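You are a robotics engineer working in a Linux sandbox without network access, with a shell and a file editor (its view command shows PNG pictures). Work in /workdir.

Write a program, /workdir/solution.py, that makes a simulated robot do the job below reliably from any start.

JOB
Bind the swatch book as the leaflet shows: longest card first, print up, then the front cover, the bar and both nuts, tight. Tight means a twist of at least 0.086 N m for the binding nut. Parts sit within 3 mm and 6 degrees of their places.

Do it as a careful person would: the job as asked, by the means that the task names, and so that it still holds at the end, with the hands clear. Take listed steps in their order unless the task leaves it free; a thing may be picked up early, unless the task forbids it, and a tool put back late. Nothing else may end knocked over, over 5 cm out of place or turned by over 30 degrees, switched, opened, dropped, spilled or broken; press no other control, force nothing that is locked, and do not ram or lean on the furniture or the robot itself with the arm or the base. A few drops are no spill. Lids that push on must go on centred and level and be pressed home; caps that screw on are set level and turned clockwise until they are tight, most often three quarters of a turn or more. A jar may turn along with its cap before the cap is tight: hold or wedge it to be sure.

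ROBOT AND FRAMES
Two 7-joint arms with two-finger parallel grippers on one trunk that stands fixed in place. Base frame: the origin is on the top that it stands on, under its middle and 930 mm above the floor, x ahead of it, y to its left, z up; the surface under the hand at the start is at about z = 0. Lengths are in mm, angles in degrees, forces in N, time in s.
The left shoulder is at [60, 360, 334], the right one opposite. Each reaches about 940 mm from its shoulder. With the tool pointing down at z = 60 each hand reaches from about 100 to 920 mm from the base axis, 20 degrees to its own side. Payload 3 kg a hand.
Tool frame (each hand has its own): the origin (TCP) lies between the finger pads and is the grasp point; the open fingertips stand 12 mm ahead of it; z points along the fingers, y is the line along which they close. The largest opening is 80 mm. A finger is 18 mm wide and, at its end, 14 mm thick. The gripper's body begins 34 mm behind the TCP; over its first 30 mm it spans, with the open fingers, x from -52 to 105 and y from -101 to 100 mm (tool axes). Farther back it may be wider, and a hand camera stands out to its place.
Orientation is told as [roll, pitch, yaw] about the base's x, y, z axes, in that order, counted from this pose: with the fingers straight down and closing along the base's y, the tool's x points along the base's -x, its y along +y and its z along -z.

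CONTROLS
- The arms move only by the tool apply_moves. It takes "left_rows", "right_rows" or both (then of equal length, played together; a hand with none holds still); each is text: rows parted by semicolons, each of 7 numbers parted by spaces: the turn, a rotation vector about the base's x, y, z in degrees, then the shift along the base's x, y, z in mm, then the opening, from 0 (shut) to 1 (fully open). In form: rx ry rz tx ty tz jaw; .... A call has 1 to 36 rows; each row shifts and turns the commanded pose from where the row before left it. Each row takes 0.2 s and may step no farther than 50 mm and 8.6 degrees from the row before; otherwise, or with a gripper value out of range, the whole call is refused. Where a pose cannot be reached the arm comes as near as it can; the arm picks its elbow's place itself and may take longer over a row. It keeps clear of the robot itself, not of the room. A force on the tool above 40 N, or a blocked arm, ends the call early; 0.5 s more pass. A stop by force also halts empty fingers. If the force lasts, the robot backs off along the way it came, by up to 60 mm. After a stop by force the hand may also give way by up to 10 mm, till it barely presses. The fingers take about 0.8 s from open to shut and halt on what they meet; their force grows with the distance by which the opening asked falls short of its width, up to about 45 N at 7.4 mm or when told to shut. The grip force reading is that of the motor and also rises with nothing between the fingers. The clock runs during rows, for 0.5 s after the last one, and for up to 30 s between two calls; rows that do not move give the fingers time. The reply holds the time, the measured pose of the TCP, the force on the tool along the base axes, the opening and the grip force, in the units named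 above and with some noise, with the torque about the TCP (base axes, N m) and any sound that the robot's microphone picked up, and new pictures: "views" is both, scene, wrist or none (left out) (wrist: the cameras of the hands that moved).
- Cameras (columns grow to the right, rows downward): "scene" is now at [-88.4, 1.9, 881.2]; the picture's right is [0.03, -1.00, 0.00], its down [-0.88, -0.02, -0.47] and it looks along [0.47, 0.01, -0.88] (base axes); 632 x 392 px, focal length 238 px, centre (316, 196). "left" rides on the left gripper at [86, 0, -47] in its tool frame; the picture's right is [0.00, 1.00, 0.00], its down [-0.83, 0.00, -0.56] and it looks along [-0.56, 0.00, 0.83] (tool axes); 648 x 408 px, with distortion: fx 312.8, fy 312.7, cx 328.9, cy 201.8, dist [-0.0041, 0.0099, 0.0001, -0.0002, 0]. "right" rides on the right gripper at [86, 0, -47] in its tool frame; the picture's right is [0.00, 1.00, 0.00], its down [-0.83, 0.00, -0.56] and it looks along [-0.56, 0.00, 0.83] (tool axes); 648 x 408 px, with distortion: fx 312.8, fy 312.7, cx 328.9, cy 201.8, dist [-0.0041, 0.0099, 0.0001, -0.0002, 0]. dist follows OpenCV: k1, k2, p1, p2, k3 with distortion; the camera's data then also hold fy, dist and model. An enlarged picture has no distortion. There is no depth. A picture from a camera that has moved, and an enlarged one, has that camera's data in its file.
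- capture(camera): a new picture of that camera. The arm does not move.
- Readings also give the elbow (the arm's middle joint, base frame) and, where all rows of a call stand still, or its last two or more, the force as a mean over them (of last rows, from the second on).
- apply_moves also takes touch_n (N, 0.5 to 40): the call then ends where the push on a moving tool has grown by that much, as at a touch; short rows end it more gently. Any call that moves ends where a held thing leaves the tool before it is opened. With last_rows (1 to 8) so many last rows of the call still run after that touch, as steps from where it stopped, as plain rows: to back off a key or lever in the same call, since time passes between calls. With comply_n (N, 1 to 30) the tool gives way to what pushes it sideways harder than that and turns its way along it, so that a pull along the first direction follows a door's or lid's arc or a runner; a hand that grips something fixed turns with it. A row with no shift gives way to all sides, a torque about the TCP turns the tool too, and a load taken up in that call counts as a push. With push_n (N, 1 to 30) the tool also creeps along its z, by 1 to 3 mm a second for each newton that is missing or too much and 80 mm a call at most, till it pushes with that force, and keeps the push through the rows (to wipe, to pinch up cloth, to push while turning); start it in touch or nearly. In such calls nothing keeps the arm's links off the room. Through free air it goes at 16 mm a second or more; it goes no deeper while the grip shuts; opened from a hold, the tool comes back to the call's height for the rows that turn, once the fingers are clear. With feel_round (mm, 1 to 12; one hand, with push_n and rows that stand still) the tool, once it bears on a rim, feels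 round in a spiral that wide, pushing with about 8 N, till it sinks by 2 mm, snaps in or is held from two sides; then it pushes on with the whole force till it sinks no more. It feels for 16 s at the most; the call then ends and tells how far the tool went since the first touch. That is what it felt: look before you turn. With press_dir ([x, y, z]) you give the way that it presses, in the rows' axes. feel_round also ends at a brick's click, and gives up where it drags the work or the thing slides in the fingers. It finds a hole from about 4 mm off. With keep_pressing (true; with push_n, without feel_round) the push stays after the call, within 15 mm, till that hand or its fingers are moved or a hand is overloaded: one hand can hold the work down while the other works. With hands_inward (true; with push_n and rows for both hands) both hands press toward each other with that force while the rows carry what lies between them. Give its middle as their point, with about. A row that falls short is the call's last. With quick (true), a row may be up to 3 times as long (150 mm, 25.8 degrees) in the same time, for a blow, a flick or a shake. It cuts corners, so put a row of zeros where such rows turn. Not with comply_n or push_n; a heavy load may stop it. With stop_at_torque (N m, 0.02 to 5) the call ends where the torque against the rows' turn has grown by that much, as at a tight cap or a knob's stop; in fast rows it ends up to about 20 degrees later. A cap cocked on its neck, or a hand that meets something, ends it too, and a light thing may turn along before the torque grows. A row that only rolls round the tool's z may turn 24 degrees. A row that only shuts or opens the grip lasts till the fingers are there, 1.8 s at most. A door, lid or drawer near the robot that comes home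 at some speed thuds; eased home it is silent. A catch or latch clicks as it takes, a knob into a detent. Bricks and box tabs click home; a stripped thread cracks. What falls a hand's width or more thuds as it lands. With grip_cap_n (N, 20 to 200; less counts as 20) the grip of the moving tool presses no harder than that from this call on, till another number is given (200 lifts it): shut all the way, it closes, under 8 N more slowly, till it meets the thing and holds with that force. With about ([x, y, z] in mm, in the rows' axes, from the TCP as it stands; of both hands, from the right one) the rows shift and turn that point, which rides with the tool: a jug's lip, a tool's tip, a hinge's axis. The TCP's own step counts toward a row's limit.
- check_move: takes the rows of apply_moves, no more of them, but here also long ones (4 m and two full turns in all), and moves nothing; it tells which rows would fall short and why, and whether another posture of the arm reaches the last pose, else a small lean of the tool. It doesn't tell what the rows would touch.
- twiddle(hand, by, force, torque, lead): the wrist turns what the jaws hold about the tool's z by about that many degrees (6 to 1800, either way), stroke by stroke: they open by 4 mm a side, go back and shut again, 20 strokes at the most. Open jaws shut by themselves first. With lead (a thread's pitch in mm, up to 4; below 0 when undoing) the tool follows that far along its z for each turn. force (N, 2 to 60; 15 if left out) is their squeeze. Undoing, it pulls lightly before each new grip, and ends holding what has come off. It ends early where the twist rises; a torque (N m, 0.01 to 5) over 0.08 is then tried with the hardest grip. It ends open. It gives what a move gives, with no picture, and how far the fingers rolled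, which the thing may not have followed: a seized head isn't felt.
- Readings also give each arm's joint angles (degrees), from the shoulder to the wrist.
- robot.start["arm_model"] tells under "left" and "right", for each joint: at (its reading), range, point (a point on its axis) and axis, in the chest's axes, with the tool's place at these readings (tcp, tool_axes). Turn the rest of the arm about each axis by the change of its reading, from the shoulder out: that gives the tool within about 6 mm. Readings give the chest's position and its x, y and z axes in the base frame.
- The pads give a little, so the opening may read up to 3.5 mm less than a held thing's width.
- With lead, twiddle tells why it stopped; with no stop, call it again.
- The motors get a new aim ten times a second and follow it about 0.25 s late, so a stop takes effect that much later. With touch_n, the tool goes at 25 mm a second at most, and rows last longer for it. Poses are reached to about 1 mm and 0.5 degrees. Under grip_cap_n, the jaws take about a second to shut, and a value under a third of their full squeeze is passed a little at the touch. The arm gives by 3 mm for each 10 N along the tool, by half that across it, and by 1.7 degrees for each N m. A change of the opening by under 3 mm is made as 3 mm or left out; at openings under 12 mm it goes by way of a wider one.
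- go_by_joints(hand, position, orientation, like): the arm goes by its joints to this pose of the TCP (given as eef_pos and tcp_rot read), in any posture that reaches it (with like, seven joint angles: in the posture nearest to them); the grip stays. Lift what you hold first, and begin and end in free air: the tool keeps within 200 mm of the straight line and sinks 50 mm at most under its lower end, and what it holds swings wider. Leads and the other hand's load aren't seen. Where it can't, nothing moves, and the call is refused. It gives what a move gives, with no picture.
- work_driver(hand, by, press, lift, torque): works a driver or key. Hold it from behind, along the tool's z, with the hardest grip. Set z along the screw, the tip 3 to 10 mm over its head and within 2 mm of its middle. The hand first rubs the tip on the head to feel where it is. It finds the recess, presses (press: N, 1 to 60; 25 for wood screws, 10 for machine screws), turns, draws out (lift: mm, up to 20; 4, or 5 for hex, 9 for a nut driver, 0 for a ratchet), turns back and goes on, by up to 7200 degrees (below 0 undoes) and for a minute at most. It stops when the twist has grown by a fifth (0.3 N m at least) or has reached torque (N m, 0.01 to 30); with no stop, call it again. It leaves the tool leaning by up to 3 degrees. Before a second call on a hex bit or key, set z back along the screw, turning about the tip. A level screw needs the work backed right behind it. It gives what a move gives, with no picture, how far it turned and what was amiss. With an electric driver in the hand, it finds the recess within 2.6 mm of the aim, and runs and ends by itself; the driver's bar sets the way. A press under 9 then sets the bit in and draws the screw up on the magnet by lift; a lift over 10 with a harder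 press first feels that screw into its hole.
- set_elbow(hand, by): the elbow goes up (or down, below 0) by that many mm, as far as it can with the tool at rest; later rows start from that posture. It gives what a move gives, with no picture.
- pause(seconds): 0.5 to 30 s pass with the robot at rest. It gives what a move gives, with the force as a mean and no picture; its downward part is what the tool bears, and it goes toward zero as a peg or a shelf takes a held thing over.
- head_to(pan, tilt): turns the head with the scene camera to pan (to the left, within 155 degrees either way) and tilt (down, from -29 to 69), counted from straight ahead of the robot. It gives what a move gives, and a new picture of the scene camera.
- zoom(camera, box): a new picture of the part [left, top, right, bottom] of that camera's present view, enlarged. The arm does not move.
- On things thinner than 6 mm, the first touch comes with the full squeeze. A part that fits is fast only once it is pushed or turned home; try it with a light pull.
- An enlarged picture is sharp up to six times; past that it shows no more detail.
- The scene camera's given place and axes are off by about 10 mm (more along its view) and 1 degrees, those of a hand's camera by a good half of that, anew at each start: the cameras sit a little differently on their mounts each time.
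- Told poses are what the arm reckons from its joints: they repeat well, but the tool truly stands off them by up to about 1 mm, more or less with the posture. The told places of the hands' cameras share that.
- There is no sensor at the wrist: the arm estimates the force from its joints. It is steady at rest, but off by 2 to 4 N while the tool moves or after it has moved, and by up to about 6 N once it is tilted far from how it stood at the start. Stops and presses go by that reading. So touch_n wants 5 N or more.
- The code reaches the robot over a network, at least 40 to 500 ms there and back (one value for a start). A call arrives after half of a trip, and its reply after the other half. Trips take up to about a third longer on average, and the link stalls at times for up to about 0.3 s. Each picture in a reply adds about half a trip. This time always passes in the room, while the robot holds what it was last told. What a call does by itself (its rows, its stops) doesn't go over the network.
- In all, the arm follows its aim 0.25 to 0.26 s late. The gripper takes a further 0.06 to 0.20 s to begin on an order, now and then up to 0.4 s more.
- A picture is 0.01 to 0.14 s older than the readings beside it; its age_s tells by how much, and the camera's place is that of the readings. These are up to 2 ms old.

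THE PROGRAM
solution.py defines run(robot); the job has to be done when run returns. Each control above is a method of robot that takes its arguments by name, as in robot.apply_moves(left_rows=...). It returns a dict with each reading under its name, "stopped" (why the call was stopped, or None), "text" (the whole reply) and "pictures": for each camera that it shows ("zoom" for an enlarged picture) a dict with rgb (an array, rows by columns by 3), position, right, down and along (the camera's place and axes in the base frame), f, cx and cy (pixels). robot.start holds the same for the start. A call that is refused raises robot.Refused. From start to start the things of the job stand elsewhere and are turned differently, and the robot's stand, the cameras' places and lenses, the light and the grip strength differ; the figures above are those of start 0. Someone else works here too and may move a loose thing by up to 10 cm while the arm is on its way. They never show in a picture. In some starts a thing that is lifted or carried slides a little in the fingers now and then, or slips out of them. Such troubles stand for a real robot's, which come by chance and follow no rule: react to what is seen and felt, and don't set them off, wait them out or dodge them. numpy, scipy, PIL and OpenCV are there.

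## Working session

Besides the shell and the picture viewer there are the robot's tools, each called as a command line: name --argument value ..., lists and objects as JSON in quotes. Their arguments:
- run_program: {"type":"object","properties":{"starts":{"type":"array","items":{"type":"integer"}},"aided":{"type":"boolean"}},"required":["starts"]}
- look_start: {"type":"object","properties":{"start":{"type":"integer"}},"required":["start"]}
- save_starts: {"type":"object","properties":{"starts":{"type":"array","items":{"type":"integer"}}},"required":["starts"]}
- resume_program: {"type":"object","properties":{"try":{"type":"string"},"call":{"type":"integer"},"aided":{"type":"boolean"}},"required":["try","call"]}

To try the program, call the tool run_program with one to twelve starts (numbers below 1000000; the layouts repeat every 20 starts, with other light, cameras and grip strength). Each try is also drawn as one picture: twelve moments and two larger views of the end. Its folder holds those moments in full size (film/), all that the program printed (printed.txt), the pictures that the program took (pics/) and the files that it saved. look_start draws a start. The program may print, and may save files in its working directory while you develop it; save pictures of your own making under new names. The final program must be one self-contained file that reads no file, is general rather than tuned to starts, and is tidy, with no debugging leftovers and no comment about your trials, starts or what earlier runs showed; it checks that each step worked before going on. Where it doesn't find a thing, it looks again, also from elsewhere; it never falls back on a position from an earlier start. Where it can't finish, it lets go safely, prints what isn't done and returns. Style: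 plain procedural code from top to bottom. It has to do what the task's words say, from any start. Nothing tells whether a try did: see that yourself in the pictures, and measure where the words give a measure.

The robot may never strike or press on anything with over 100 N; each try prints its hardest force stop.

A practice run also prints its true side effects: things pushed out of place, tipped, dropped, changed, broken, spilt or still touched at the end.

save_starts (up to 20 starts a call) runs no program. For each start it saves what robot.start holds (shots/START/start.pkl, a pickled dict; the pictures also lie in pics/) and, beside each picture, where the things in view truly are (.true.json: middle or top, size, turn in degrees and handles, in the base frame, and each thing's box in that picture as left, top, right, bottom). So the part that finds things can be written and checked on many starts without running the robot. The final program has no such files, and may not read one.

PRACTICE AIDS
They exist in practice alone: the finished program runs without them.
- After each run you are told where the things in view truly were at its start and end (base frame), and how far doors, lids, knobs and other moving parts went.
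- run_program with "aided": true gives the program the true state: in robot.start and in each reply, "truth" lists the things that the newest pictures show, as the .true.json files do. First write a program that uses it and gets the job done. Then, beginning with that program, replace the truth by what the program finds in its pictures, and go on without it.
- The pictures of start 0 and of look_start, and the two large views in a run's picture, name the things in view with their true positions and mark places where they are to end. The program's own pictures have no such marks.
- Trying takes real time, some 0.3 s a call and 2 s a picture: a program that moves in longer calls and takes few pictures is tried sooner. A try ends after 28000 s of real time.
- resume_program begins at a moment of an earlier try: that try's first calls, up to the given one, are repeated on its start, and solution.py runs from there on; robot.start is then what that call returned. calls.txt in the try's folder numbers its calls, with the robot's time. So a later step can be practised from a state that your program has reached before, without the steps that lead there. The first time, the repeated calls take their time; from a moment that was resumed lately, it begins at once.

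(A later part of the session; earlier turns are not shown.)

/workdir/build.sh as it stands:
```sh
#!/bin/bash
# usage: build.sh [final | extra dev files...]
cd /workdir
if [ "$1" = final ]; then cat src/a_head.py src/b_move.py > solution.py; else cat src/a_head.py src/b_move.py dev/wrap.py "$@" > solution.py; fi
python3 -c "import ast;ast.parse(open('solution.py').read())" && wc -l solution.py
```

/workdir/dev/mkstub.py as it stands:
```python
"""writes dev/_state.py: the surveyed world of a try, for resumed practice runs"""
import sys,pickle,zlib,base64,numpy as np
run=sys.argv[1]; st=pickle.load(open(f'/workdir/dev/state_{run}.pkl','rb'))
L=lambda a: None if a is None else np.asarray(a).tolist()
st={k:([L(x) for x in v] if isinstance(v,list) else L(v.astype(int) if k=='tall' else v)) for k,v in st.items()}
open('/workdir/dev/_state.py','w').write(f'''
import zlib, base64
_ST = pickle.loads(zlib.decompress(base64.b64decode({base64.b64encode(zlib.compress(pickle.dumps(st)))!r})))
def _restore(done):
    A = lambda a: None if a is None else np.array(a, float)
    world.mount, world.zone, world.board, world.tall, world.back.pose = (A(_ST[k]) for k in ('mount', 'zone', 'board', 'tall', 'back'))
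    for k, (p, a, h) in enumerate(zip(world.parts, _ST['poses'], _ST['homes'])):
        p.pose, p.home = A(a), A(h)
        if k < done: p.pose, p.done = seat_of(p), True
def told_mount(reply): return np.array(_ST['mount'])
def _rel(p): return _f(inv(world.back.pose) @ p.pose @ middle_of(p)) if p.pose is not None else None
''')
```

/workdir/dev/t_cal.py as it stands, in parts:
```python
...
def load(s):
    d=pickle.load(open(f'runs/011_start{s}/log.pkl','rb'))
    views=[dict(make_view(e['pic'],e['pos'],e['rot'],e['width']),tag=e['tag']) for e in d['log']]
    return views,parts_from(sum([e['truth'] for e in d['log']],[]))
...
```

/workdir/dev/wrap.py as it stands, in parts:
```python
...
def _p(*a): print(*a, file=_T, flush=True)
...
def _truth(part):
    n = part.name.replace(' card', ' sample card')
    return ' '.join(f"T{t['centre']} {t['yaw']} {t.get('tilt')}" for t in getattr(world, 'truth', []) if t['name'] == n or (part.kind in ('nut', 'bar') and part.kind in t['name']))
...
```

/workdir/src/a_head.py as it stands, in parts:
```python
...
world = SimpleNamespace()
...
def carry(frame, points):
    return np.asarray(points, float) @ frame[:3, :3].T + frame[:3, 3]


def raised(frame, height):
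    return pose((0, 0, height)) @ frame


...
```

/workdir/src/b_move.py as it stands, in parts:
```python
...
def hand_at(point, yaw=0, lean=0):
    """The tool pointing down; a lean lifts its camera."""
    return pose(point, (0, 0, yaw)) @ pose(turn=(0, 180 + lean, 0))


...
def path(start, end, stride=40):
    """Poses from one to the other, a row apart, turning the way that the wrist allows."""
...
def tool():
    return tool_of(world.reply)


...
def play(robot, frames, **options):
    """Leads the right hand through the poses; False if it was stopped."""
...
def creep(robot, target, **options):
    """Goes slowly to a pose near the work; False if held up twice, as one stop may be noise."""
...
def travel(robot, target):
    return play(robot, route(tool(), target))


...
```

```bash
cd /workdir/runs && for d in 047_*; do grep -h -B1 "push_n': 9" $d/trace.txt | grep -v '^--' | sed -E 's/apply_m//; s/stopped in (row [0-9]+).*/STOP \1/' | paste - - | awk -v d=$d '{print d, $0}' | sed -E "s/\{'touch_n': 8.0\}//; s/\{'push_n': 9.0\}//" | cut -c10-260; done; grep -n -B8 -A8 '^#155 ' 047_start197/trace.txt | cut -c1-220
```

```text
192 #91 169.0  2  [392.5, -130.5, 38.5] [0.4, 0.1, 0.7] F [-0.7, -3.0, -1.4] w 0.0  	#92 171.8  11  [422.6, -129.2, 34.5] [0.6, 0.1, 0.8] F [-2.9, -2.3, 6.7] w 0.0  
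192 #102 190.1  2  [421.8, -129.8, 38.4] [-0.3, -0.1, 1.4] F [-0.5, -1.8, 0.1] w 0.0  	#103 193.5  14  [471.8, -129.0, 28.8] [-0.2, 0.2, 1.4] F [-3.9, -3.0, 5.7] w 0.0  
193 #50 90.8  2  [319.4, -62.5, 32.5] [-0.1, 0.0, 89.9] F [-0.7, -0.9, 0.2] w 0.0  	#51 95.7  22  [211.5, -57.8, 23.2] [-0.3, 0.0, 89.9] F [7.7, -5.2, 7.2] w 0.0  
193 #91 163.0  2  [276.3, 49.3, 33.4] [-0.2, 0.0, -0.3] F [-1.6, -1.6, -0.5] w 0.0  	#92 166.8  16  [228.4, 70.4, 26.3] [0.0, -0.1, -0.5] F [3.7, -1.6, 8.5] w 0.0  
193 #102 192.7  2  [233.0, 68.1, 27.5] [0.2, 0.2, -0.4] F [-1.8, -2.1, -1.5] w 0.0  	#103 195.5  11  [205.8, 70.9, 26.1] [0.4, -0.1, -0.5] F [2.9, -3.0, 11.2] w 0.0  
193 #157 291.8  2  [283.4, -50.3, 31.7] [0.2, -0.1, -0.2] F [-2.1, -0.5, 0.3] w 0.0  	#158 295.9  18  [215.1, -56.8, 26.3] [0.0, -0.2, -0.3] F [5.1, -1.6, 8.8] w 0.0  
193 #168 316.1  2  [328.1, -54.9, 28.2] [-0.2, 0.1, 89.5] F [-1.7, -1.7, -0.5] w 0.0  	#169 318.5  22  [346.6, -56.9, 26.5] [0.0, 0.0, 89.5] F [-3.2, -3.4, 2.2] w 0.0 STOP row 10
193 #178 338.8  2  [341.3, -57.0, 27.8] [0.1, -0.2, 89.4] F [-1.4, -2.0, -2.2] w 0.0  	#179 339.7  19  [341.0, -57.1, 26.5] [0.1, -0.1, 89.4] F [-1.5, -1.7, -2.4] w 1.9 STOP row 2
193 #188 360.6  2  [340.4, -56.8, 27.4] [-0.2, 0.0, 89.6] F [-1.8, -0.9, 0.3] w 0.0  	#189 362.6  19  [346.9, -56.3, 27.3] [0.0, -0.1, 89.6] F [1.1, -1.2, 1.1] w 0.0 STOP row 8
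194 #77 142.0  2  [391.9, -39.3, 36.9] [-0.2, -0.1, -0.2] F [-0.4, 0.7, -0.1] w 0.0  	#78 146.6  20  [482.2, -39.2, 27.2] [-0.1, 0.1, -0.1] F [-4.2, -1.4, 6.7] w 0.0  
194 #98 182.0  2  [465.1, -39.6, 36.2] [0.0, 0.1, -0.3] F [0.1, 0.3, -0.2] w 0.0  	#99 184.5  15  [478.8, -54.1, 27.0] [-0.2, 0.0, -0.1] F [0.4, 0.7, -0.2] w 0.0 STOP row 10
194 #153 298.2  2  [303.0, 49.7, 41.7] [0.1, 0.3, -0.2] F [0.1, -0.8, 1.0] w 0.0  	#154 302.8  20  [213.0, 66.5, 23.5] [0.0, 0.2, -0.2] F [0.8, 0.0, -0.1] w 0.0  
194 #163 320.4  2  [247.8, 57.8, 29.2] [0.4, 0.1, 0.1] F [-0.5, 0.3, 0.9] w 0.0  	#164 323.0  12  [231.7, 64.3, 26.3] [0.1, -0.2, 0.2] F [0.6, -0.6, 1.9] w 0.0 STOP row 10
194 #173 349.2  2  [233.6, 63.9, 26.8] [0.1, -0.1, -0.1] F [0.0, 0.1, -1.0] w 0.0  	#174 352.1  11  [204.2, 66.8, 25.9] [0.3, -0.4, -0.1] F [4.7, -1.7, 9.3] w 0.0  
195 #122 226.8  2  [384.3, -161.5, 37.5] [-0.1, 0.2, 89.6] F [-0.9, 0.7, 1.6] w 0.0  	#123 229.8  11  [413.8, -158.4, 26.2] [0.0, 0.1, 89.6] F [-9.0, -1.6, 20.6] w 0.0  
196 #123 218.9  2  [312.2, 4.3, 29.8] [0.0, 0.0, 0.1] F [0.6, -0.7, 0.0] w 0.0  	#124 221.4  21  [299.0, 14.0, 26.4] [-0.1, -0.3, 0.2] F [0.4, 0.5, -0.2] w 0.0 STOP row 10
196 #133 238.9  2  [306.4, 10.8, 26.6] [-0.3, 0.0, 0.6] F [0.5, -1.5, 0.2] w 0.0  	#134 241.1  20  [298.9, 13.5, 26.2] [-0.2, -0.1, 0.5] F [1.9, -1.3, -2.8] w 0.0 STOP row 8
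196 #143 259.0  2  [305.9, 12.5, 27.6] [0.1, -0.1, 0.1] F [0.6, -1.6, 0.3] w 0.0  	#144 263.6  20  [218.1, 16.0, 23.0] [-0.1, -0.3, 0.1] F [10.9, -5.6, 10.1] w 0.0  
196 #154 284.4  2  [305.2, 13.1, 26.5] [-0.2, 0.2, 0.2] F [0.6, -0.2, 0.7] w 0.0  	#155 286.5  20  [303.8, 13.0, 25.8] [-0.2, 0.2, 0.3] F [0.4, -1.7, -0.5] w 0.0 STOP row 8
196 #180 340.8  2  [309.5, -22.6, 48.0] [0.3, -0.1, 0.3] F [2.5, -2.2, -1.3] w 0.0  	#181 346.2  24  [219.6, 17.2, 22.8] [0.2, -0.3, 0.4] F [5.6, 0.3, 3.8] w 0.0  
196 #194 379.7  2  [266.5, 1.8, 29.7] [0.0, 0.2, 2.3] F [0.7, 0.5, -1.2] w 0.0  	#195 383.1  14  [217.0, 1.1, 27.6] [0.1, 0.0, 2.4] F [1.7, -1.3, 5.4] w 0.0  
197 #60 105.2  2  [277.6, 1.9, 33.2] [0.2, -0.1, 0.0] F [0.1, -1.6, 0.6] w 0.0  	#61 108.3  15  [250.0, 18.6, 26.6] [0.0, -0.2, 0.2] F [-0.3, -1.2, 0.8] w 0.0 STOP row 13
197 #70 127.9  2  [256.7, 16.9, 29.0] [0.2, 0.0, -0.2] F [-0.6, -1.5, 0.0] w 0.6  	#71 130.7  11  [228.3, 19.6, 26.1] [0.4, -0.2, -0.2] F [4.2, -2.0, 10.2] w 0.6  
197 #81 149.1  2  [230.1, 19.5, 27.5] [0.1, 0.0, 0.0] F [0.1, -1.2, -0.2] w 0.0  	#82 151.8  11  [202.1, 20.1, 25.8] [0.0, -0.4, -0.2] F [2.0, -2.7, 10.0] w 0.0  
197 #135 245.0  2  [391.6, -83.7, 38.3] [-0.1, 0.1, -0.2] F [-0.4, -0.1, -0.6] w 0.0  	#136 249.6  20  [482.0, -83.2, 27.2] [0.1, 0.2, 0.1] F [-4.5, 0.5, 7.6] w 0.0  
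198 #46 88.0  2  [269.9, 64.2, 32.2] [-0.1, -0.2, 0.4] F [-2.5, -1.8, 0.5] w 0.0  	#47 91.9  16  [229.6, 42.8, 26.7] [-0.1, -0.5, 0.5] F [-1.6, -0.3, 0.2] w 0.0 STOP row 16
198 #56 118.2  2  [232.7, 43.7, 27.4] [0.0, 0.0, 0.4] F [-1.8, 1.3, 0.2] w 0.0  	#57 121.2  11  [204.1, 42.6, 26.4] [0.4, -0.5, 0.3] F [2.5, 1.6, 8.8] w 0.0  
198 #111 218.0  2  [273.5, 153.1, 33.3] [0.1, -0.1, 0.2] F [0.1, 0.5, 1.4] w 0.0  	#112 221.5  14  [225.1, 154.5, 29.1] [0.2, -0.2, 0.2] F [3.8, -0.1, 6.8] w 0.0  
198 #166 320.6  2  [282.8, 38.5, 34.8] [-0.1, -0.3, 0.3] F [-0.4, 0.1, 0.3] w 0.0  	#167 324.7  17  [213.9, 43.6, 26.4] [0.1, -0.5, 0.2] F [2.3, -0.6, 9.6] w 0.0  
198 #177 349.9  2  [335.7, 37.4, 27.3] [-0.1, -0.1, 90.4] F [-0.7, 0.6, 0.2] w 0.0  	#178 350.9  22  [335.7, 37.6, 26.7] [-0.1, -0.1, 90.4] F [-0.8, 0.0, -0.3] w 0.0 STOP row 2
198 #187 376.7  2  [335.6, 38.5, 26.8] [-0.2, 0.2, 90.4] F [-1.9, -1.2, 2.9] w 0.0  	#188 381.8  22  [444.4, 42.9, 26.7] [-0.1, 0.1, 90.5] F [-5.3, -0.5, 8.6] w 0.0  
198 #198 402.1  2  [439.2, 42.1, 27.9] [-0.3, 0.1, -0.5] F [-1.1, -0.1, -1.4] w 0.0  	#199 406.3  20  [503.6, 41.9, 26.7] [-0.1, 0.0, -0.4] F [-1.9, 0.1, 0.1] w 0.0 STOP row 18
199 #104 217.2  2  [273.2, 82.1, 40.7] [0.0, -0.1, -0.1] F [0.0, -1.1, 3.3] w 0.0  	#105 220.9  15  [224.3, 70.2, 31.3] [0.4, -0.3, -0.2] F [4.2, -1.5, 7.8] w 0.0  
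199 #135 294.2  2  [224.9, 67.5, 34.5] [0.0, 0.0, -0.2] F [-0.4, -1.1, 1.8] w 0.0  	#136 297.1  11  [194.8, 70.0, 28.0] [0.1, -0.1, -0.2] F [1.4, -1.4, 2.1] w 0.0  
200 #169 336.9  2  [412.8, 61.4, 29.0] [-0.2, 0.2, -89.8] F [-1.4, 0.2, 3.4] w 0.0 STOP row 2	#170 339.5  17  [428.6, 66.0, 26.5] [-0.3, -0.1, -89.9] F [-0.2, 0.0, -0.2] w 0.0 STOP row 9
200 #179 362.1  2  [424.9, 65.6, 27.1] [0.1, 0.1, -89.5] F [0.4, 0.1, 2.7] w 0.0  	#180 365.7  14  [474.6, 67.5, 26.2] [0.0, 0.1, -89.6] F [-5.5, 0.3, 8.6] w 0.0  
200 #190 388.1  2  [470.8, 68.3, 27.4] [0.1, -0.1, 0.3] F [-0.2, 0.1, 1.4] w 0.8  	#191 391.1  11  [499.9, 68.5, 26.5] [0.1, 0.0, 0.2] F [-5.2, -0.6, 8.2] w 0.8  
201 #152 275.1  2  [452.5, 43.5, 37.3] [0.0, 0.0, 0.0] F [-0.7, 1.3, 0.9] w 0.0  	#153 278.0  13  [472.2, 18.9, 26.6] [0.1, 0.2, 0.0] F [-2.2, 0.7, 2.4] w 0.0 STOP row 12
201 #176 321.0  2  [482.1, 44.8, 36.5] [0.0, 0.1, 0.3] F [-1.4, 2.4, 0.2] w 0.0  	#177 324.9  16  [531.8, 19.0, 26.3] [0.1, 0.1, 0.5] F [-5.3, 1.8, 7.5] w 0.0  
202 #61 120.5  2  [277.4, 60.8, 29.7] [-0.1, 0.0, 0.2] F [-0.2, -0.3, 0.4] w 0.0  	#62 124.2  15  [229.0, 68.9, 26.7] [0.1, -0.1, 0.2] F [4.3, -1.8, 7.1] w 0.0  
202 #72 154.5  2  [233.0, 69.6, 27.6] [0.0, -0.1, 0.3] F [0.2, 0.3, 1.5] w 0.0  	#73 157.5  11  [204.1, 69.5, 26.4] [0.3, -0.3, 0.2] F [4.3, -0.3, 8.1] w 0.0  
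202 #130 274.5  2  [285.4, -41.8, 36.1] [-0.3, -0.2, 0.2] F [0.2, 0.3, 0.0] w 0.0  	#131 278.9  18  [217.1, -57.2, 27.7] [0.2, -0.3, -0.2] F [3.2, -0.7, 7.1] w 0.0  
202 #141 301.4  2  [330.1, -55.2, 29.0] [-0.1, -0.2, 90.0] F [0.3, -0.3, 0.5] w 0.0  	#142 306.7  22  [434.5, -58.8, 26.7] [0.0, 0.0, 89.5] F [-0.8, -0.5, 2.3] w 0.0 STOP row 22
202 #151 329.9  2  [317.1, -56.7, 28.2] [0.2, -0.1, 88.9] F [0.4, -0.1, 1.0] w 0.0  	#152 334.8  20  [228.3, -55.3, 23.8] [-0.2, -0.2, 88.8] F [7.4, -0.6, 6.9] w 0.0  
202 #162 357.6  2  [306.7, -56.5, 28.2] [0.0, 0.1, 0.2] F [-0.6, 0.2, 0.2] w 0.0  	#163 359.7  20  [307.2, -57.0, 27.1] [-0.1, 0.2, 0.2] F [0.0, -0.6, -0.1] w 0.0 STOP row 7
203 #108 187.9  2  [303.8, 50.4, 38.2] [0.0, 0.0, 0.4] F [0.3, 2.2, 2.9] w 0.0  	#109 192.8  21  [214.7, 69.6, 27.4] [0.0, -0.2, 0.3] F [2.8, 0.0, 9.0] w 0.0  
203 #119 220.2  2  [234.4, 54.7, 29.3] [-0.2, 0.2, 0.4] F [-2.3, 1.8, 5.6] w 0.0  	#120 223.2  12  [213.1, 68.1, 26.6] [-0.2, -0.1, 0.7] F [-0.8, -0.2, 8.3] w 0.0 STOP row 12
203 #173 329.3  2  [304.4, 51.6, 40.7] [-0.2, 0.2, 0.1] F [0.7, 1.7, 2.1] w 0.0  	#174 333.7  19  [237.5, 75.2, 23.5] [0.1, -0.2, 0.5] F [8.8, 0.5, 7.8] w 0.0  
203 #184 353.3  2  [288.1, 59.8, 29.5] [-0.4, 0.0, 0.1] F [-0.2, 3.0, 3.3] w 0.0 STOP row 2	#185 356.9  15  [239.4, 75.6, 26.5] [-0.2, -0.1, 0.0] F [5.0, -0.3, 7.6] w 0.0  
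203 #195 384.4  2  [240.2, 73.8, 27.0] [0.0, -0.1, 0.1] F [0.9, 1.0, 0.6] w 0.0  	#196 387.2  11  [212.9, 76.0, 26.3] [0.4, -0.3, -0.1] F [6.7, 1.3, 9.4] w 0.0  
240-#151 273.8 apply_m 1 {'touch_n': 8.0} [470.5, -85.1, 31.0] [0.3, 0.9, -4.2] F [-0.8, -0.6, 0.3] w 59.5 stopped in row 1 (right hand): the force on the tool changed by as much as was asked; the commanded pose now l 
241-#152 274.5 apply_m 1 {'views': 'wrist'} [470.5, -85.0, 31.1] [0.2, 1.0, -4.2] F [-1.0, -0.6, -0.2] w 59.6  
242-    track green card [412.3 -80.2  20.7] [12.5  1.2 -4.7] T[412.0, -80.0, 20.0] -95.0 13 (0.1s)
243-    choose_grip [-21.9   1.    4.8] [-13.1  19.5  -4.5] cost 2.39 (0.1s)
244-#153 276.6 apply_m 6  [422.0, -81.2, 90.5] [-0.5, 21.3, -5.0] F [0.5, -0.6, -0.3] w 59.6  
245-#154 277.4 apply_m 1 {'views': 'wrist'} [422.1, -81.2, 90.3] [-0.5, 21.3, -5.1] F [0.7, -0.6, -0.3] w 59.6  
246-    track green card [412.3 -80.6  20.7] [12.4  1.1 -4.7] T[412.0, -80.0, 20.0] -95.0 13 (0.1s)
247-    choose_grip [-21.9   1.    4.7] [-13.2  19.5  -4.5] cost 2.44 (0.1s)
248:#155 281.0 apply_m 2 {'touch_n': 8.0} [423.2, -81.6, 25.6] [0.0, 21.3, -4.9] F [-0.1, -0.4, 0.0] w 59.6 stopped in row 2 (right hand): the force on the tool passed its limit at 40 N (the readings are from after the 
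249-#156 281.8 apply_m 1 {'views': 'wrist'} [423.1, -81.6, 25.7] [0.0, 21.3, -4.9] F [-0.1, -0.6, -0.2] w 59.6  
250-    track green card [412.4 -80.4  20.7] [12.4  1.1 -4.6] T[412.0, -80.0, 20.0] -95.0 13 (0.1s)
251-#157 283.3 apply_m 1 {'grip_cap_n': 20} [423.2, -81.4, 25.8] [0.0, 21.3, -4.9] F [-0.2, -0.7, -0.4] w 46.3  
252-#158 286.3 apply_m 2 {'touch_n': 8.0} [422.9, -81.4, 86.2] [0.0, 21.3, -4.9] F [0.1, -0.6, -0.2] w 46.3  
253-#159 287.9 apply_m 5  [445.6, -156.1, 86.3] [-13.1, 19.7, -4.7] F [-0.9, 0.1, -1.9] w 46.3  
254-#160 288.7 apply_m 1 {'views': 'wrist'} [445.5, -155.8, 86.2] [-13.2, 19.7, -4.7] F [-1.0, 0.0, -2.0] w 46.3  
255-    measure_held [-20.9   1.4   5.1] [-13.3  19.7  -3.9] (0.1s)
256-#161 291.4 apply_m 2 {'touch_n': 8.0} [445.9, -155.7, 34.9] [-13.2, 19.7, -4.2] F [0.2, -0.2, -0.2] w 46.3  
```

```bash
cd /workdir/runs && cat 047_start193/printed.txt | head; python3 - <<'E'
import pickle,glob
for d in sorted(glob.glob('047_*')):
    L=pickle.load(open(d+'/log.pkl','rb'))['log']
    print(d, L[-1][2]['stops so far'])
E
```

```text
Not done: green card, white card, purple card, orange card, yellow card, front cover, bar, outer nut, inner nut
calls 198 time 378.4Traceback (most recent call last):
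  File "<stdin>", line 4, in <module>
KeyError: 'stops so far'
```

```bash
cd /workdir/runs && python3 - <<'E'
import pickle,glob
for d in sorted(glob.glob('047_*')):
    L=pickle.load(open(d+'/log.pkl','rb'))['log']
    s=[o['stops so far'] for n,k,o in L if 'stops so far' in o]
    print(d, s[-1] if s else None)
E
cat /workdir/dev/_state.py | cut -c1-200 | head -5; grep -n "" 046_start180/trace.txt | cut -c1-200 | head -40
```

```text
047_start192 None
047_start193 3, the hardest at 40 N
047_start194 2, the hardest at 40 N
047_start195 None
047_start196 3, the hardest at 40 N
047_start197 2, the hardest at 40 N
047_start198 3, the hardest at 40 N
047_start199 None
047_start200 1, the hardest at 40 N
047_start201 1, the hardest at 40 N
047_start202 2, the hardest at 40 N
047_start203 1, the hardest at 40 N

import zlib, base64
_ST = pickle.loads(zlib.decompress(base64.b64decode(b'eJx83HGIJved5/fVZg2PlyttmPHh9lKzTmlFjYVmxfQq9Iq0xMyKmR1NW545oUaoI9TRpU/QMW4LenW0HXqd9ClpFHoFjW47Mo1MR6ZR0ggmgkZH44uQKbwU3hRenrN5sK5jMZHvQeZBpqJQKK
def _restore(done):
    A = lambda a: None if a is None else np.array(a, float)
1:#1 105.4 apply_m 6  [333.3, 63.6, 150.0] [0.1, 15.0, -0.1] F [-1.3, -3.6, -0.1] w 60.3  
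2:#2 106.2 apply_m 1 {'views': 'wrist'} [333.6, 63.5, 149.9] [0.1, 15.0, -0.2] F [-1.3, -3.7, -0.3] w 60.3  
3:    hunt blue card [333.7  64.6  15.1] [-3.6 -1.4 -7.3] T[334.0, 63.0, 15.0] -98.0 4 (1.1s)
4:START [-38.   59.2   0.1] [-3.6 -1.4 -7.5]
5:    choose_grip [-50.   -0.5   8.5] [ 3.6 -0.   0. ] cost 13.69 (0.1s)
6:#3 109.2 apply_m 6  [321.1, 65.4, 87.0] [-0.1, -1.5, -7.2] F [-1.0, -1.2, -0.3] w 60.3  
7:#4 110.0 apply_m 1 {'views': 'wrist'} [321.0, 65.3, 87.2] [-0.1, -1.5, -7.2] F [-1.1, -1.2, -0.4] w 60.3  
8:    track blue card [333.7  64.1  15. ] [-3.6 -1.2 -7.3] T[334.0, 63.0, 15.0] -98.0 4 (0.0s)
9:    choose_grip [-50.   -0.5   8.5] [ 3.6 -0.  -0. ] cost 13.83 (0.1s)
10:#5 111.9 apply_m 2  [277.1, 71.7, 89.4] [-0.1, 0.1, 0.2] F [1.7, -1.1, -0.3] w 32.2  
11:#6 114.9 apply_m 2 {'touch_n': 8.0} [277.2, 71.2, 29.1] [-0.1, 0.1, 0.2] F [-1.0, -0.3, 0.4] w 0.0  
12:#7 118.3 apply_m 14 {'push_n': 9.0} [228.8, 69.7, 26.8] [0.2, -0.3, 0.2] F [2.6, 0.1, 9.6] w 0.0  
13:#8 121.4 apply_m 2 {'touch_n': 8.0} [226.2, 68.0, 87.4] [0.2, -0.3, 0.2] F [-1.2, -0.8, -1.0] w 0.0  
14:#9 122.1 apply_m 1 {'touch_n': 8.0} [229.5, 70.6, 90.7] [0.2, -0.3, 0.2] F [-1.7, -1.1, -0.1] w 0.0  
15:#10 123.7 apply_m 5  [284.8, 62.2, 150.4] [0.2, 15.5, 0.2] F [-1.8, -1.5, -1.1] w 59.9  
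16:#11 124.5 apply_m 1 {'views': 'wrist'} [284.6, 62.1, 150.1] [0.1, 15.2, 0.1] F [-1.9, -1.5, -1.2] w 59.9  
17:    hunt blue card [289.   67.9  14.3] [ 0.  -0.1 -2.7] T[287.0, 67.0, 14.0] -93.0 1 (1.2s)
18:    tow TOWED blue card [289.   67.9  14.3] [ 0.  -0.1 -2.7] (1.3s)
19:    choose_grip [-104.    0.   10.] [   0.   20. -180.] cost 2.91 (0.0s)
20:#12 131.5 apply_m 26  [223.0, 71.0, 88.2] [-0.3, 20.2, 177.3] F [0.9, -1.4, 1.6] w 59.9  
21:#13 132.3 apply_m 1 {'views': 'wrist'} [223.1, 70.7, 88.5] [-0.3, 20.2, 177.3] F [0.8, -1.5, 1.5] w 59.9  
22:    track blue card [287.6  66.6  14.2] [-0.  -0.1 -2.5] T[287.0, 67.0, 14.0] -93.0 1 (0.1s)
23:#14 138.0 apply_m 25  [381.8, 6.2, 112.6] [0.0, -0.1, -0.1] F [-0.5, -2.5, 0.8] w 59.9  
24:#15 138.7 apply_m 1 {'views': 'wrist'} [381.8, 6.2, 112.5] [0.0, -0.1, -0.1] F [-0.6, -2.3, 0.9] w 59.9  
25:    track red card [329.6   6.5  17.3] [ 0.  -0.1  0.2] T[330.0, 5.0, 17.0] -90.0 0 (0.0s)
26:    follow_board False [371.8   5.5  15. ] [0.  0.  0.2] (0.1s)
27:    choose_grip [-104.    -0.     9.4] [0. 0. 0.] cost 1.05 (0.0s)
28:#16 140.5 apply_m 5  [220.2, 69.6, 112.4] [-0.1, -0.1, -2.4] F [0.1, -0.4, 0.3] w 59.9  
29:#17 144.6 apply_m 3 {'touch_n': 8.0} [221.3, 70.4, 24.0] [0.0, 0.1, -2.3] F [0.3, -0.5, 0.7] w 59.9  
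30:#18 145.3 apply_m 1 {'views': 'wrist'} [221.2, 70.2, 23.6] [0.0, 0.1, -2.3] F [0.1, -1.4, 0.9] w 59.9  
31:    track blue card None T[287.0, 67.0, 14.0] -93.0 1 (0.0s)
32:    choose_grip [-104.    -0.     9.4] [ -0.   0. 180.] cost 1.06 (0.0s)
33:#19 151.3 apply_m 26  [221.1, 70.2, 87.8] [0.2, 0.0, 177.4] F [-0.6, -0.9, -1.3] w 59.9  
34:#20 152.0 apply_m 1 {'views': 'wrist'} [221.6, 69.8, 87.7] [0.2, 0.0, 177.2] F [-0.6, 0.4, -0.6] w 59.9  
35:    track blue card [287.7  66.4  14. ] [-0.  -0.1 -2.5] T[287.0, 67.0, 14.0] -93.0 1 (0.0s)
36:#21 157.7 apply_m 25  [382.8, 5.8, 112.8] [-0.3, -0.1, 0.2] F [-1.4, -0.4, 0.7] w 59.9  
37:#22 158.5 apply_m 1 {'views': 'wrist'} [382.8, 5.8, 113.0] [-0.3, -0.2, 0.4] F [-0.9, -0.5, 0.5] w 59.9  
38:    track red card [329.6   6.2  17.3] [ 0.  -0.1  0.2] T[330.0, 5.0, 17.0] -90.0 0 (0.0s)
39:    follow_board False [371.8   5.5  15. ] [0.  0.  0.2] (0.1s)
40:    choose_grip [-104.   -0.   10.] [ -0.  20. 180.] cost 3.34 (0.0s)
```

```bash
cd /workdir && cat > dev/s_press.py <<'E'
def bind(robot):
    _restore(1); part = world.parts[1]; world.opening = 0
    B = world.back.pose
    at = lambda x, y, z, yaw: hand_at((*carry(B, (x, y, 0))[:2], z), yaw)
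    travel(robot, at(-25, 64, 95, 90)); creep(robot, at(-25, 64, 31, 90))
    def strokes(tag, xs, stride, z=None, **o):
        for x in xs:
            a = tool() if z is None else raised(tool(), z - tool()[2, 3])
            b = at(x, 67, a[2, 3], 90)
            if z is None: ok = play(robot, [a] * 3 + path(a, b, stride), **o)
            else:
                play(robot, path(tool(), raised(tool(), 2)) + [raised(tool(), 2)])
                ok = play(robot, path(tool(), a, 1.5) + path(a, b, stride), **o)
            world.reply = robot.apply_moves(right_rows='0 0 0 0 0 0 0;0 0 0 0 0 0 0', views='wrist')
            _p('RESULT', tag, ok, _truth(part))
    strokes('push6 slow', (-60, -10, -60), 4, push_n=6)
    strokes('push6', (-10, -60, -10), 7, push_n=6)
    strokes('pos 2.5', (-60, -10, -60), 7, 23.8)
    strokes('pos 1.5', (-10, -60), 10, 24.8)
    strokes('push9', (-10, -60, -10), 7, push_n=9)
def withdraw(robot): pass
E
python3 dev/mkstub.py 044_start180 && ./build.sh dev/_state.py dev/s_press.py
```

```text
1326 solution.py
```

resume_program --try "044_start180" --call 57 --aided true

```text
start 180: the program ran to its end; ended at 167 s after 35 calls; force stops 0; side effects: swatch matt is still touched; picture: runs/048_start180/film.png
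truly, at the start (base frame, mm): back cover middle [325.0, 5.0, 34.0], turned -90.0 degrees; red sample card middle [435.0, -107.0, 21.0], turned -90.0 degrees; blue sample card middle [310.0, 195.0, 21.0], turned -90.0 degrees; green sample card middle [305.0, -185.0, 21.0], turned -90.0 degrees; white sample card middle [450.0, 117.0, 21.0], turned -90.0 degrees; purple sample card middle [295.0, 117.0, 21.0], turned -90.0 degrees; orange sample card middle [460.0, -185.0, 21.0], turned -90.0 degrees; yellow sample card middle [465.0, 195.0, 21.0], turned -90.0 degrees; front cover middle [280.0, -107.0, 21.0], turned -90.0 degrees; binding bar middle [450.0, 5.0, 15.0], turned 0.0 degrees; binding nut middle [505.0, 33.0, 17.0], turned -90.0 degrees; binding nut middle [488.0, -5.0, 17.0], turned 88.0 degrees; swatch book leaflet middle [672.0, -14.0, 133.0], turned -94.0 degrees; printed sheet middle [555.0, 509.0, 113.0], its own corners [[750.0, 316.0, 113.0], [658.0, 764.0, 113.0], [359.0, 702.0, 113.0], [452.0, 255.0, 113.0]], 100% lying open; printed sheet middle [555.0, 513.0, 114.0], its own corners [[749.0, 318.0, 114.0], [660.0, 766.0, 114.0], [361.0, 707.0, 114.0], [450.0, 259.0, 114.0]], 100% lying open; printed sheet middle [555.0, 516.0, 115.0], its own corners [[750.0, 322.0, 115.0], [659.0, 770.0, 114.0], [360.0, 710.0, 114.0], [451.0, 262.0, 114.0]], 100% lying open
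truly, at the end (base frame, mm): back cover middle [325.0, 5.0, 34.0], turned -90.0 degrees; red sample card middle [330.0, 5.0, 17.0], turned -90.0 degrees; blue sample card middle [379.0, 76.0, 13.0], turned -90.0 degrees; green sample card middle [305.0, -185.0, 21.0], turned -90.0 degrees; white sample card middle [450.0, 117.0, 21.0], turned -90.0 degrees; purple sample card middle [295.0, 117.0, 21.0], turned -90.0 degrees; orange sample card middle [460.0, -185.0, 21.0], turned -90.0 degrees; yellow sample card middle [465.0, 195.0, 21.0], turned -90.0 degrees; front cover middle [280.0, -107.0, 21.0], turned -90.0 degrees; beige work board middle [375.0, 5.0, 10.0], turned -90.0 degrees; printed sheet middle [555.0, 539.0, 118.0], its own corners [[750.0, 345.0, 118.0], [659.0, 793.0, 118.0], [360.0, 732.0, 118.0], [451.0, 285.0, 118.0]], 100% lying open; printed sheet middle [555.0, 536.0, 118.0], its own corners [[748.0, 341.0, 118.0], [661.0, 789.0, 118.0], [361.0, 731.0, 118.0], [449.0, 282.0, 118.0]], 100% lying open; printed sheet middle [555.0, 532.0, 117.0], its own corners [[750.0, 338.0, 117.0], [659.0, 786.0, 117.0], [360.0, 726.0, 117.0], [451.0, 278.0, 117.0]], 100% lying open; printed sheet middle [555.0, 529.0, 117.0], its own corners [[749.0, 334.0, 117.0], [660.0, 783.0, 117.0], [361.0, 724.0, 117.0], [450.0, 275.0, 117.0]], 100% lying open; printed sheet middle [555.0, 526.0, 116.0], its own corners [[751.0, 333.0, 116.0], [658.0, 780.0, 116.0], [359.0, 719.0, 116.0], [452.0, 271.0, 116.0]], 100% lying open; printed sheet middle [555.0, 522.0, 116.0], its own corners [[749.0, 328.0, 116.0], [660.0, 776.0, 116.0], [361.0, 717.0, 116.0], [450.0, 269.0, 116.0]], 100% lying open
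Not done: blue card, green card, white card, purple card, orange card, yellow card, front cover, bar, outer nut, inner nut
calls 35 time 167.4
```

```bash
cd /workdir && cp src/final_044.py solution.py; cut -c1-200 runs/048_start180/trace.txt
```

```text
#1 107.2 apply_m 15  [346.4, 69.2, 94.4] [-0.3, -0.1, 90.0] F [-0.7, -0.9, 0.8] w 0.0  
#2 110.3 apply_m 2 {'touch_n': 8.0} [346.5, 69.8, 31.2] [0.3, 0.0, 89.9] F [-0.7, -0.8, 0.9] w 0.0  
#3 113.2 apply_m 12 {'push_n': 6} [313.6, 73.1, 28.3] [0.0, -0.1, 89.9] F [1.9, 0.9, 6.5] w 0.0  
#4 114.2 apply_m 2 {'views': 'wrist'} [313.3, 73.1, 28.3] [0.1, -0.1, 89.9] F [1.2, 0.9, 6.6] w 0.0  
RESULT push6 slow True T[302.0, 67.0, 14.0] -97.0 3
#5 118.0 apply_m 16 {'push_n': 6} [359.0, 72.8, 28.4] [-0.1, 0.0, 89.9] F [-3.8, -0.3, 3.7] w 0.0  
#6 119.0 apply_m 2 {'views': 'wrist'} [359.3, 72.8, 28.4] [-0.2, 0.0, 90.0] F [-3.0, -0.2, 3.5] w 0.0  
RESULT push6 slow True T[345.0, 68.0, 14.0] -97.0 4
#7 122.6 apply_m 15 {'push_n': 6} [312.6, 72.3, 28.5] [-0.2, 0.3, 90.3] F [1.1, -1.5, 6.0] w 0.0  
#8 123.5 apply_m 2 {'views': 'wrist'} [312.5, 72.4, 28.5] [-0.1, 0.3, 90.3] F [0.7, -1.2, 5.7] w 0.0  
RESULT push6 slow True T[301.0, 68.0, 14.0] -97.0 3
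#9 126.3 apply_m 11 {'push_n': 6} [360.2, 72.7, 28.4] [0.2, 0.0, 89.8] F [-5.9, 0.1, 6.8] w 0.0  
#10 127.3 apply_m 2 {'views': 'wrist'} [360.5, 72.8, 28.4] [0.1, 0.0, 89.9] F [-5.0, 0.5, 6.5] w 0.0  
RESULT push6 True T[338.0, 70.0, 14.0] -96.0 4
#11 129.9 apply_m 10 {'push_n': 6} [315.0, 71.2, 28.4] [-0.2, -0.1, 89.8] F [3.8, -0.7, 5.4] w 0.0  
#12 130.8 apply_m 2 {'views': 'wrist'} [314.1, 71.2, 28.4] [-0.2, -0.1, 89.8] F [2.6, -1.1, 5.0] w 0.0  
RESULT push6 True T[333.0, 67.0, 15.0] -100.0 2
#13 133.4 apply_m 10 {'push_n': 6} [358.1, 73.2, 28.6] [0.2, 0.1, 89.9] F [-6.1, 0.1, 5.5] w 0.0  
#14 134.4 apply_m 2 {'views': 'wrist'} [358.6, 73.2, 28.5] [0.2, 0.0, 89.9] F [-5.4, -1.8, 6.4] w 0.0  
RESULT push6 True T[372.0, 70.0, 15.0] -99.0 3
#15 135.4 apply_m 2  [358.8, 73.0, 28.6] [0.1, -0.1, 89.9] F [-1.5, 0.4, 0.6] w 0.0  
#16 138.3 apply_m 12  [315.5, 73.4, 28.3] [-0.1, -0.2, 90.1] F [5.4, -2.2, 8.1] w 0.0  
#17 139.3 apply_m 2 {'views': 'wrist'} [315.0, 73.4, 28.1] [0.0, -0.1, 90.1] F [4.7, -2.0, 7.8] w 0.0  
RESULT pos 2.5 True T[334.0, 70.0, 15.0] -99.0 2
#18 140.3 apply_m 2  [313.9, 73.3, 28.3] [0.1, -0.1, 90.1] F [2.1, -1.4, 4.8] w 0.0  
#19 143.3 apply_m 12  [359.2, 72.9, 26.3] [0.0, -0.1, 90.2] F [-4.9, 1.3, 7.3] w 0.0  
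#20 144.2 apply_m 2 {'views': 'wrist'} [359.3, 72.9, 26.3] [0.1, -0.2, 90.2] F [-6.4, 0.1, 9.8] w 0.0  
RESULT pos 2.5 True T[374.0, 71.0, 13.0] -97.0 0
#21 145.2 apply_m 2  [359.3, 72.9, 26.3] [0.0, -0.1, 90.2] F [-5.3, 0.2, 7.6] w 0.0  
#22 147.8 apply_m 10  [318.1, 71.8, 26.3] [-0.1, 0.0, 89.6] F [8.9, 0.0, 10.2] w 0.0  
#23 148.7 apply_m 2 {'views': 'wrist'} [317.5, 72.0, 26.3] [-0.1, 0.0, 89.7] F [7.8, -0.3, 10.4] w 0.0  
RESULT pos 2.5 True T[336.0, 72.0, 13.0] -94.0 0
#24 149.7 apply_m 2  [315.8, 72.0, 26.2] [0.0, 0.0, 89.7] F [7.1, 0.1, 6.7] w 0.0  
#25 151.9 apply_m 8  [357.3, 72.3, 26.2] [0.1, 0.0, 90.1] F [-4.7, -1.2, 12.3] w 0.0  
#26 152.8 apply_m 2 {'views': 'wrist'} [357.3, 72.3, 26.2] [0.1, 0.0, 90.1] F [-4.4, -0.8, 11.6] w 0.0  
RESULT pos 1.5 True T[376.0, 73.0, 13.0] -94.0 0
#27 153.8 apply_m 2  [357.6, 71.9, 26.2] [0.1, 0.1, 90.1] F [-3.9, -0.8, 6.0] w 0.0  
#28 155.8 apply_m 7  [315.4, 72.6, 26.3] [-0.1, 0.0, 89.9] F [3.4, -2.1, 10.4] w 0.0  
#29 156.8 apply_m 2 {'views': 'wrist'} [315.4, 72.7, 26.3] [-0.1, 0.0, 89.9] F [3.3, -2.0, 10.3] w 0.0  
RESULT pos 1.5 True T[337.0, 74.0, 13.0] -94.0 0
#30 159.3 apply_m 10 {'push_n': 9} [357.9, 72.7, 26.5] [0.1, 0.1, 90.2] F [-4.4, -0.9, 8.7] w 0.0  
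#31 160.3 apply_m 2 {'views': 'wrist'} [357.9, 72.7, 26.5] [0.1, 0.1, 90.2] F [-4.2, -0.7, 8.5] w 0.0  
RESULT push9 True T[377.0, 75.0, 13.0] -92.0 0
#32 162.9 apply_m 10 {'push_n': 9} [314.5, 72.2, 26.2] [0.0, 0.0, 89.9] F [3.7, -1.7, 9.2] w 0.0  
#33 163.9 apply_m 2 {'views': 'wrist'} [314.5, 72.2, 26.2] [0.0, 0.0, 89.9] F [3.4, -1.3, 8.9] w 0.0  
RESULT push9 True T[339.0, 75.0, 13.0] -92.0 0
#34 166.5 apply_m 10 {'push_n': 9} [358.6, 72.1, 26.3] [0.1, 0.1, 90.1] F [-5.4, -2.0, 9.6] w 0.0  
#35 167.4 apply_m 2 {'views': 'wrist'} [358.7, 72.1, 26.3] [0.1, 0.1, 90.1] F [-5.3, -2.0, 9.3] w 0.0  
RESULT push9 True T[379.0, 76.0, 13.0] -90.0 0
```

```bash
cd /workdir/runs && grep -n -A45 '^#117 ' 047_start195/trace.txt | cut -c1-200; grep -n "DROP" 047_start195/trace.txt | cut -c1-200
```

```text
180:#117 214.2 apply_m 5  [333.5, -164.9, 149.6] [0.2, 14.9, 0.1] F [-0.6, 1.4, 0.8] w 59.6  
181-#118 215.2 apply_m 1 {'views': 'wrist'} [333.6, -164.7, 149.6] [0.1, 14.9, 0.1] F [-0.5, 1.3, 0.8] w 59.6  
182-    hunt green card [ 333.2 -161.2   20.5] [-13.9   0.   -0.7] T[334.0, -162.0, 18.0] -90.0 14 (1.3s)
183-    lay_down LAID green card [ 333.2 -161.2   20.5] [-13.9   0.   -0.7] (1.5s)
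184-    choose_grip [-52.   -1.    4.1] [13.9  0.  -0. ] cost 12.36 (0.2s)
185-#119 218.6 apply_m 5  [313.3, -160.7, 88.7] [0.0, -0.1, -0.5] F [-0.7, 0.7, 2.1] w 59.6  
186-#120 219.5 apply_m 1 {'views': 'wrist'} [313.4, -160.7, 88.6] [-0.1, -0.1, -0.5] F [-0.7, 0.6, 2.0] w 59.6  
187-    track green card [ 332.8 -161.4   20.5] [-13.9   0.1  -0.5] T[334.0, -162.0, 18.0] -90.0 14 (0.1s)
188-    choose_grip [-52.   -1.    4.1] [13.9 -0.  -0. ] cost 12.37 (0.2s)
189-#121 223.7 apply_m 14  [386.1, -162.2, 96.7] [0.2, -0.2, 90.2] F [-1.6, 0.5, 0.7] w 0.0  
190-#122 226.8 apply_m 2 {'touch_n': 8.0} [384.3, -161.5, 37.5] [-0.1, 0.2, 89.6] F [-0.9, 0.7, 1.6] w 0.0  
191-#123 229.8 apply_m 11 {'push_n': 9.0} [413.8, -158.4, 26.2] [0.0, 0.1, 89.6] F [-9.0, -1.6, 20.6] w 0.0  
192-#124 233.0 apply_m 2 {'touch_n': 8.0} [414.1, -158.7, 87.9] [-0.1, 0.2, 89.6] F [-0.8, 1.1, 0.5] w 0.0  
193-#125 234.0 apply_m 1 {'touch_n': 8.0} [414.3, -158.8, 89.7] [-0.1, 0.2, 89.6] F [-1.1, 1.3, 0.1] w 0.0  
194-#126 237.5 apply_m 14  [382.9, -95.9, 115.7] [-0.3, 0.0, -0.3] F [1.0, 0.4, 1.1] w 59.9  
195-#127 238.4 apply_m 1 {'views': 'wrist'} [382.7, -95.9, 115.9] [-0.2, 0.0, -0.2] F [1.2, 0.4, 1.5] w 59.9  
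196-    track blue card [336.1 -95.9  20.2] [ 0.  -0.2  0.1] T[336.0, -96.0, 20.0] -90.0 0 (0.0s)
197-    follow_board [372.7 -95.6  15. ] [ 0.   0.  -0.2] (0.1s)
198-#128 240.2 apply_m 4  [361.8, -158.2, 150.6] [0.2, 14.9, -0.1] F [-0.4, 0.6, -0.4] w 59.9  
199-#129 241.2 apply_m 1 {'views': 'wrist'} [361.4, -157.9, 150.7] [0.2, 14.9, 0.0] F [-0.6, 0.6, -0.3] w 59.9  
200-    hunt green card [ 346.2 -159.    14.3] [-0.  -0.  -2.3] T[346.0, -159.0, 13.0] -92.0 0 (1.3s)
201-    tow TOWED green card [ 346.2 -159.    14.3] [-0.  -0.  -2.3] (1.5s)
202-    choose_grip [29. -0. 10.] [ 0. 20.  0.] cost 11.78 (0.1s)
203-#130 244.5 apply_m 5  [408.3, -161.9, 87.2] [0.0, 20.1, -2.2] F [0.4, 0.1, 0.9] w 59.9  
204-#131 245.4 apply_m 1 {'views': 'wrist'} [408.2, -161.9, 87.6] [0.0, 20.0, -2.2] F [0.5, 0.3, 0.8] w 59.9  
205-    track green card [ 346.4 -158.7   14.4] [-0.  -0.1 -2.3] T[346.0, -159.0, 13.0] -92.0 0 (0.1s)
206-    choose_grip [29. -0. 10.] [ 0. 20.  0.] cost 11.49 (0.1s)
207-    place =========== green card False book [372.7 -95.6  15. ] [ 0.   0.  -0.2] (5.1s)
208-    choose_grip [10.  0.  4.] [ 0. -0. -0.] cost 0.00 (0.0s)
209-#132 247.8 apply_m 5  [487.1, 17.8, 89.9] [-0.1, 0.1, 0.1] F [-1.2, -0.1, 0.1] w 59.9  
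210-#133 248.7 apply_m 1 {'views': 'wrist'} [487.0, 17.3, 90.0] [0.1, 0.0, 0.1] F [-1.3, 0.1, 0.3] w 59.9  
211-    track white card [450.3  16.9  21.6] [ 0.  -0.1 -0.2] T[450.0, 17.0, 21.0] -90.0 0 (0.1s)
212-    choose_grip [10.  0.  4.] [-0. -0. -0.] cost 0.00 (0.0s)
213-#134 252.3 apply_m 2 {'touch_n': 8.0} [486.8, 16.4, 25.7] [0.1, 0.1, -0.4] F [-2.1, -0.7, 1.0] w 59.9  
214-#135 253.3 apply_m 1 {'views': 'wrist'} [486.7, 16.5, 25.9] [0.1, 0.1, -0.3] F [-2.2, -0.7, 0.8] w 59.9  
215-    track white card [449.8  16.8  21.6] [ 0.  -0.1 -0.1] T[450.0, 17.0, 21.0] -90.0 0 (0.1s)
216-#136 255.0 apply_m 1 {'grip_cap_n': 20} [486.7, 16.5, 25.9] [0.1, 0.1, -0.3] F [-2.1, -0.7, 0.9] w 47.3  
217-#137 258.1 apply_m 2 {'touch_n': 8.0} [487.3, 16.4, 85.0] [0.1, 0.1, -0.3] F [-2.0, 1.3, 0.8] w 47.3  
218-DROP white card moving at 112
219-#138 260.2 apply_m 7  [381.7, -94.9, 85.4] [0.2, 0.1, -0.3] F [-1.9, 0.7, 0.8] w 56.3  
220-#139 261.9 apply_m 1 {'views': 'wrist'} [381.7, -94.7, 85.1] [0.1, 0.1, -0.3] F [-1.9, 0.5, 0.7] w 28.3  
221-DROPPED T[444.0, 11.0, 21.0] -91.0 0 book [372.7 -95.6]
222-#140 263.8 apply_m 1 {'views': 'wrist'} [381.6, -94.7, 85.1] [0.1, 0.1, -0.3] F [-1.9, 0.5, 0.7] w 0.0  
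223-    measure_held None (0.0s)
224-#141 265.4 apply_m 1  [381.6, -94.7, 85.0] [0.1, 0.1, -0.3] F [-1.8, 0.5, 0.6] w 59.9  
225-#142 266.8 apply_m 3  [383.6, -96.6, 116.2] [0.1, 0.1, -0.3] F [-0.7, 1.6, -0.2] w 59.9  
42:DROP red card still at 83
45:DROPPED T[394.0, -179.0, 19.0] -90.0 6 book [372.2 -95.1]
117:DROP blue card still at 99
120:DROPPED T[325.0, 4.0, 24.0] -90.0 0 book [372.5 -95.2]
169:DROP green card still at 69
172:DROPPED T[334.0, -162.0, 18.0] -90.0 14 book [372.7 -95.6]
218:DROP white card moving at 112
221:DROPPED T[444.0, 11.0, 21.0] -91.0 0 book [372.7 -95.6]
```

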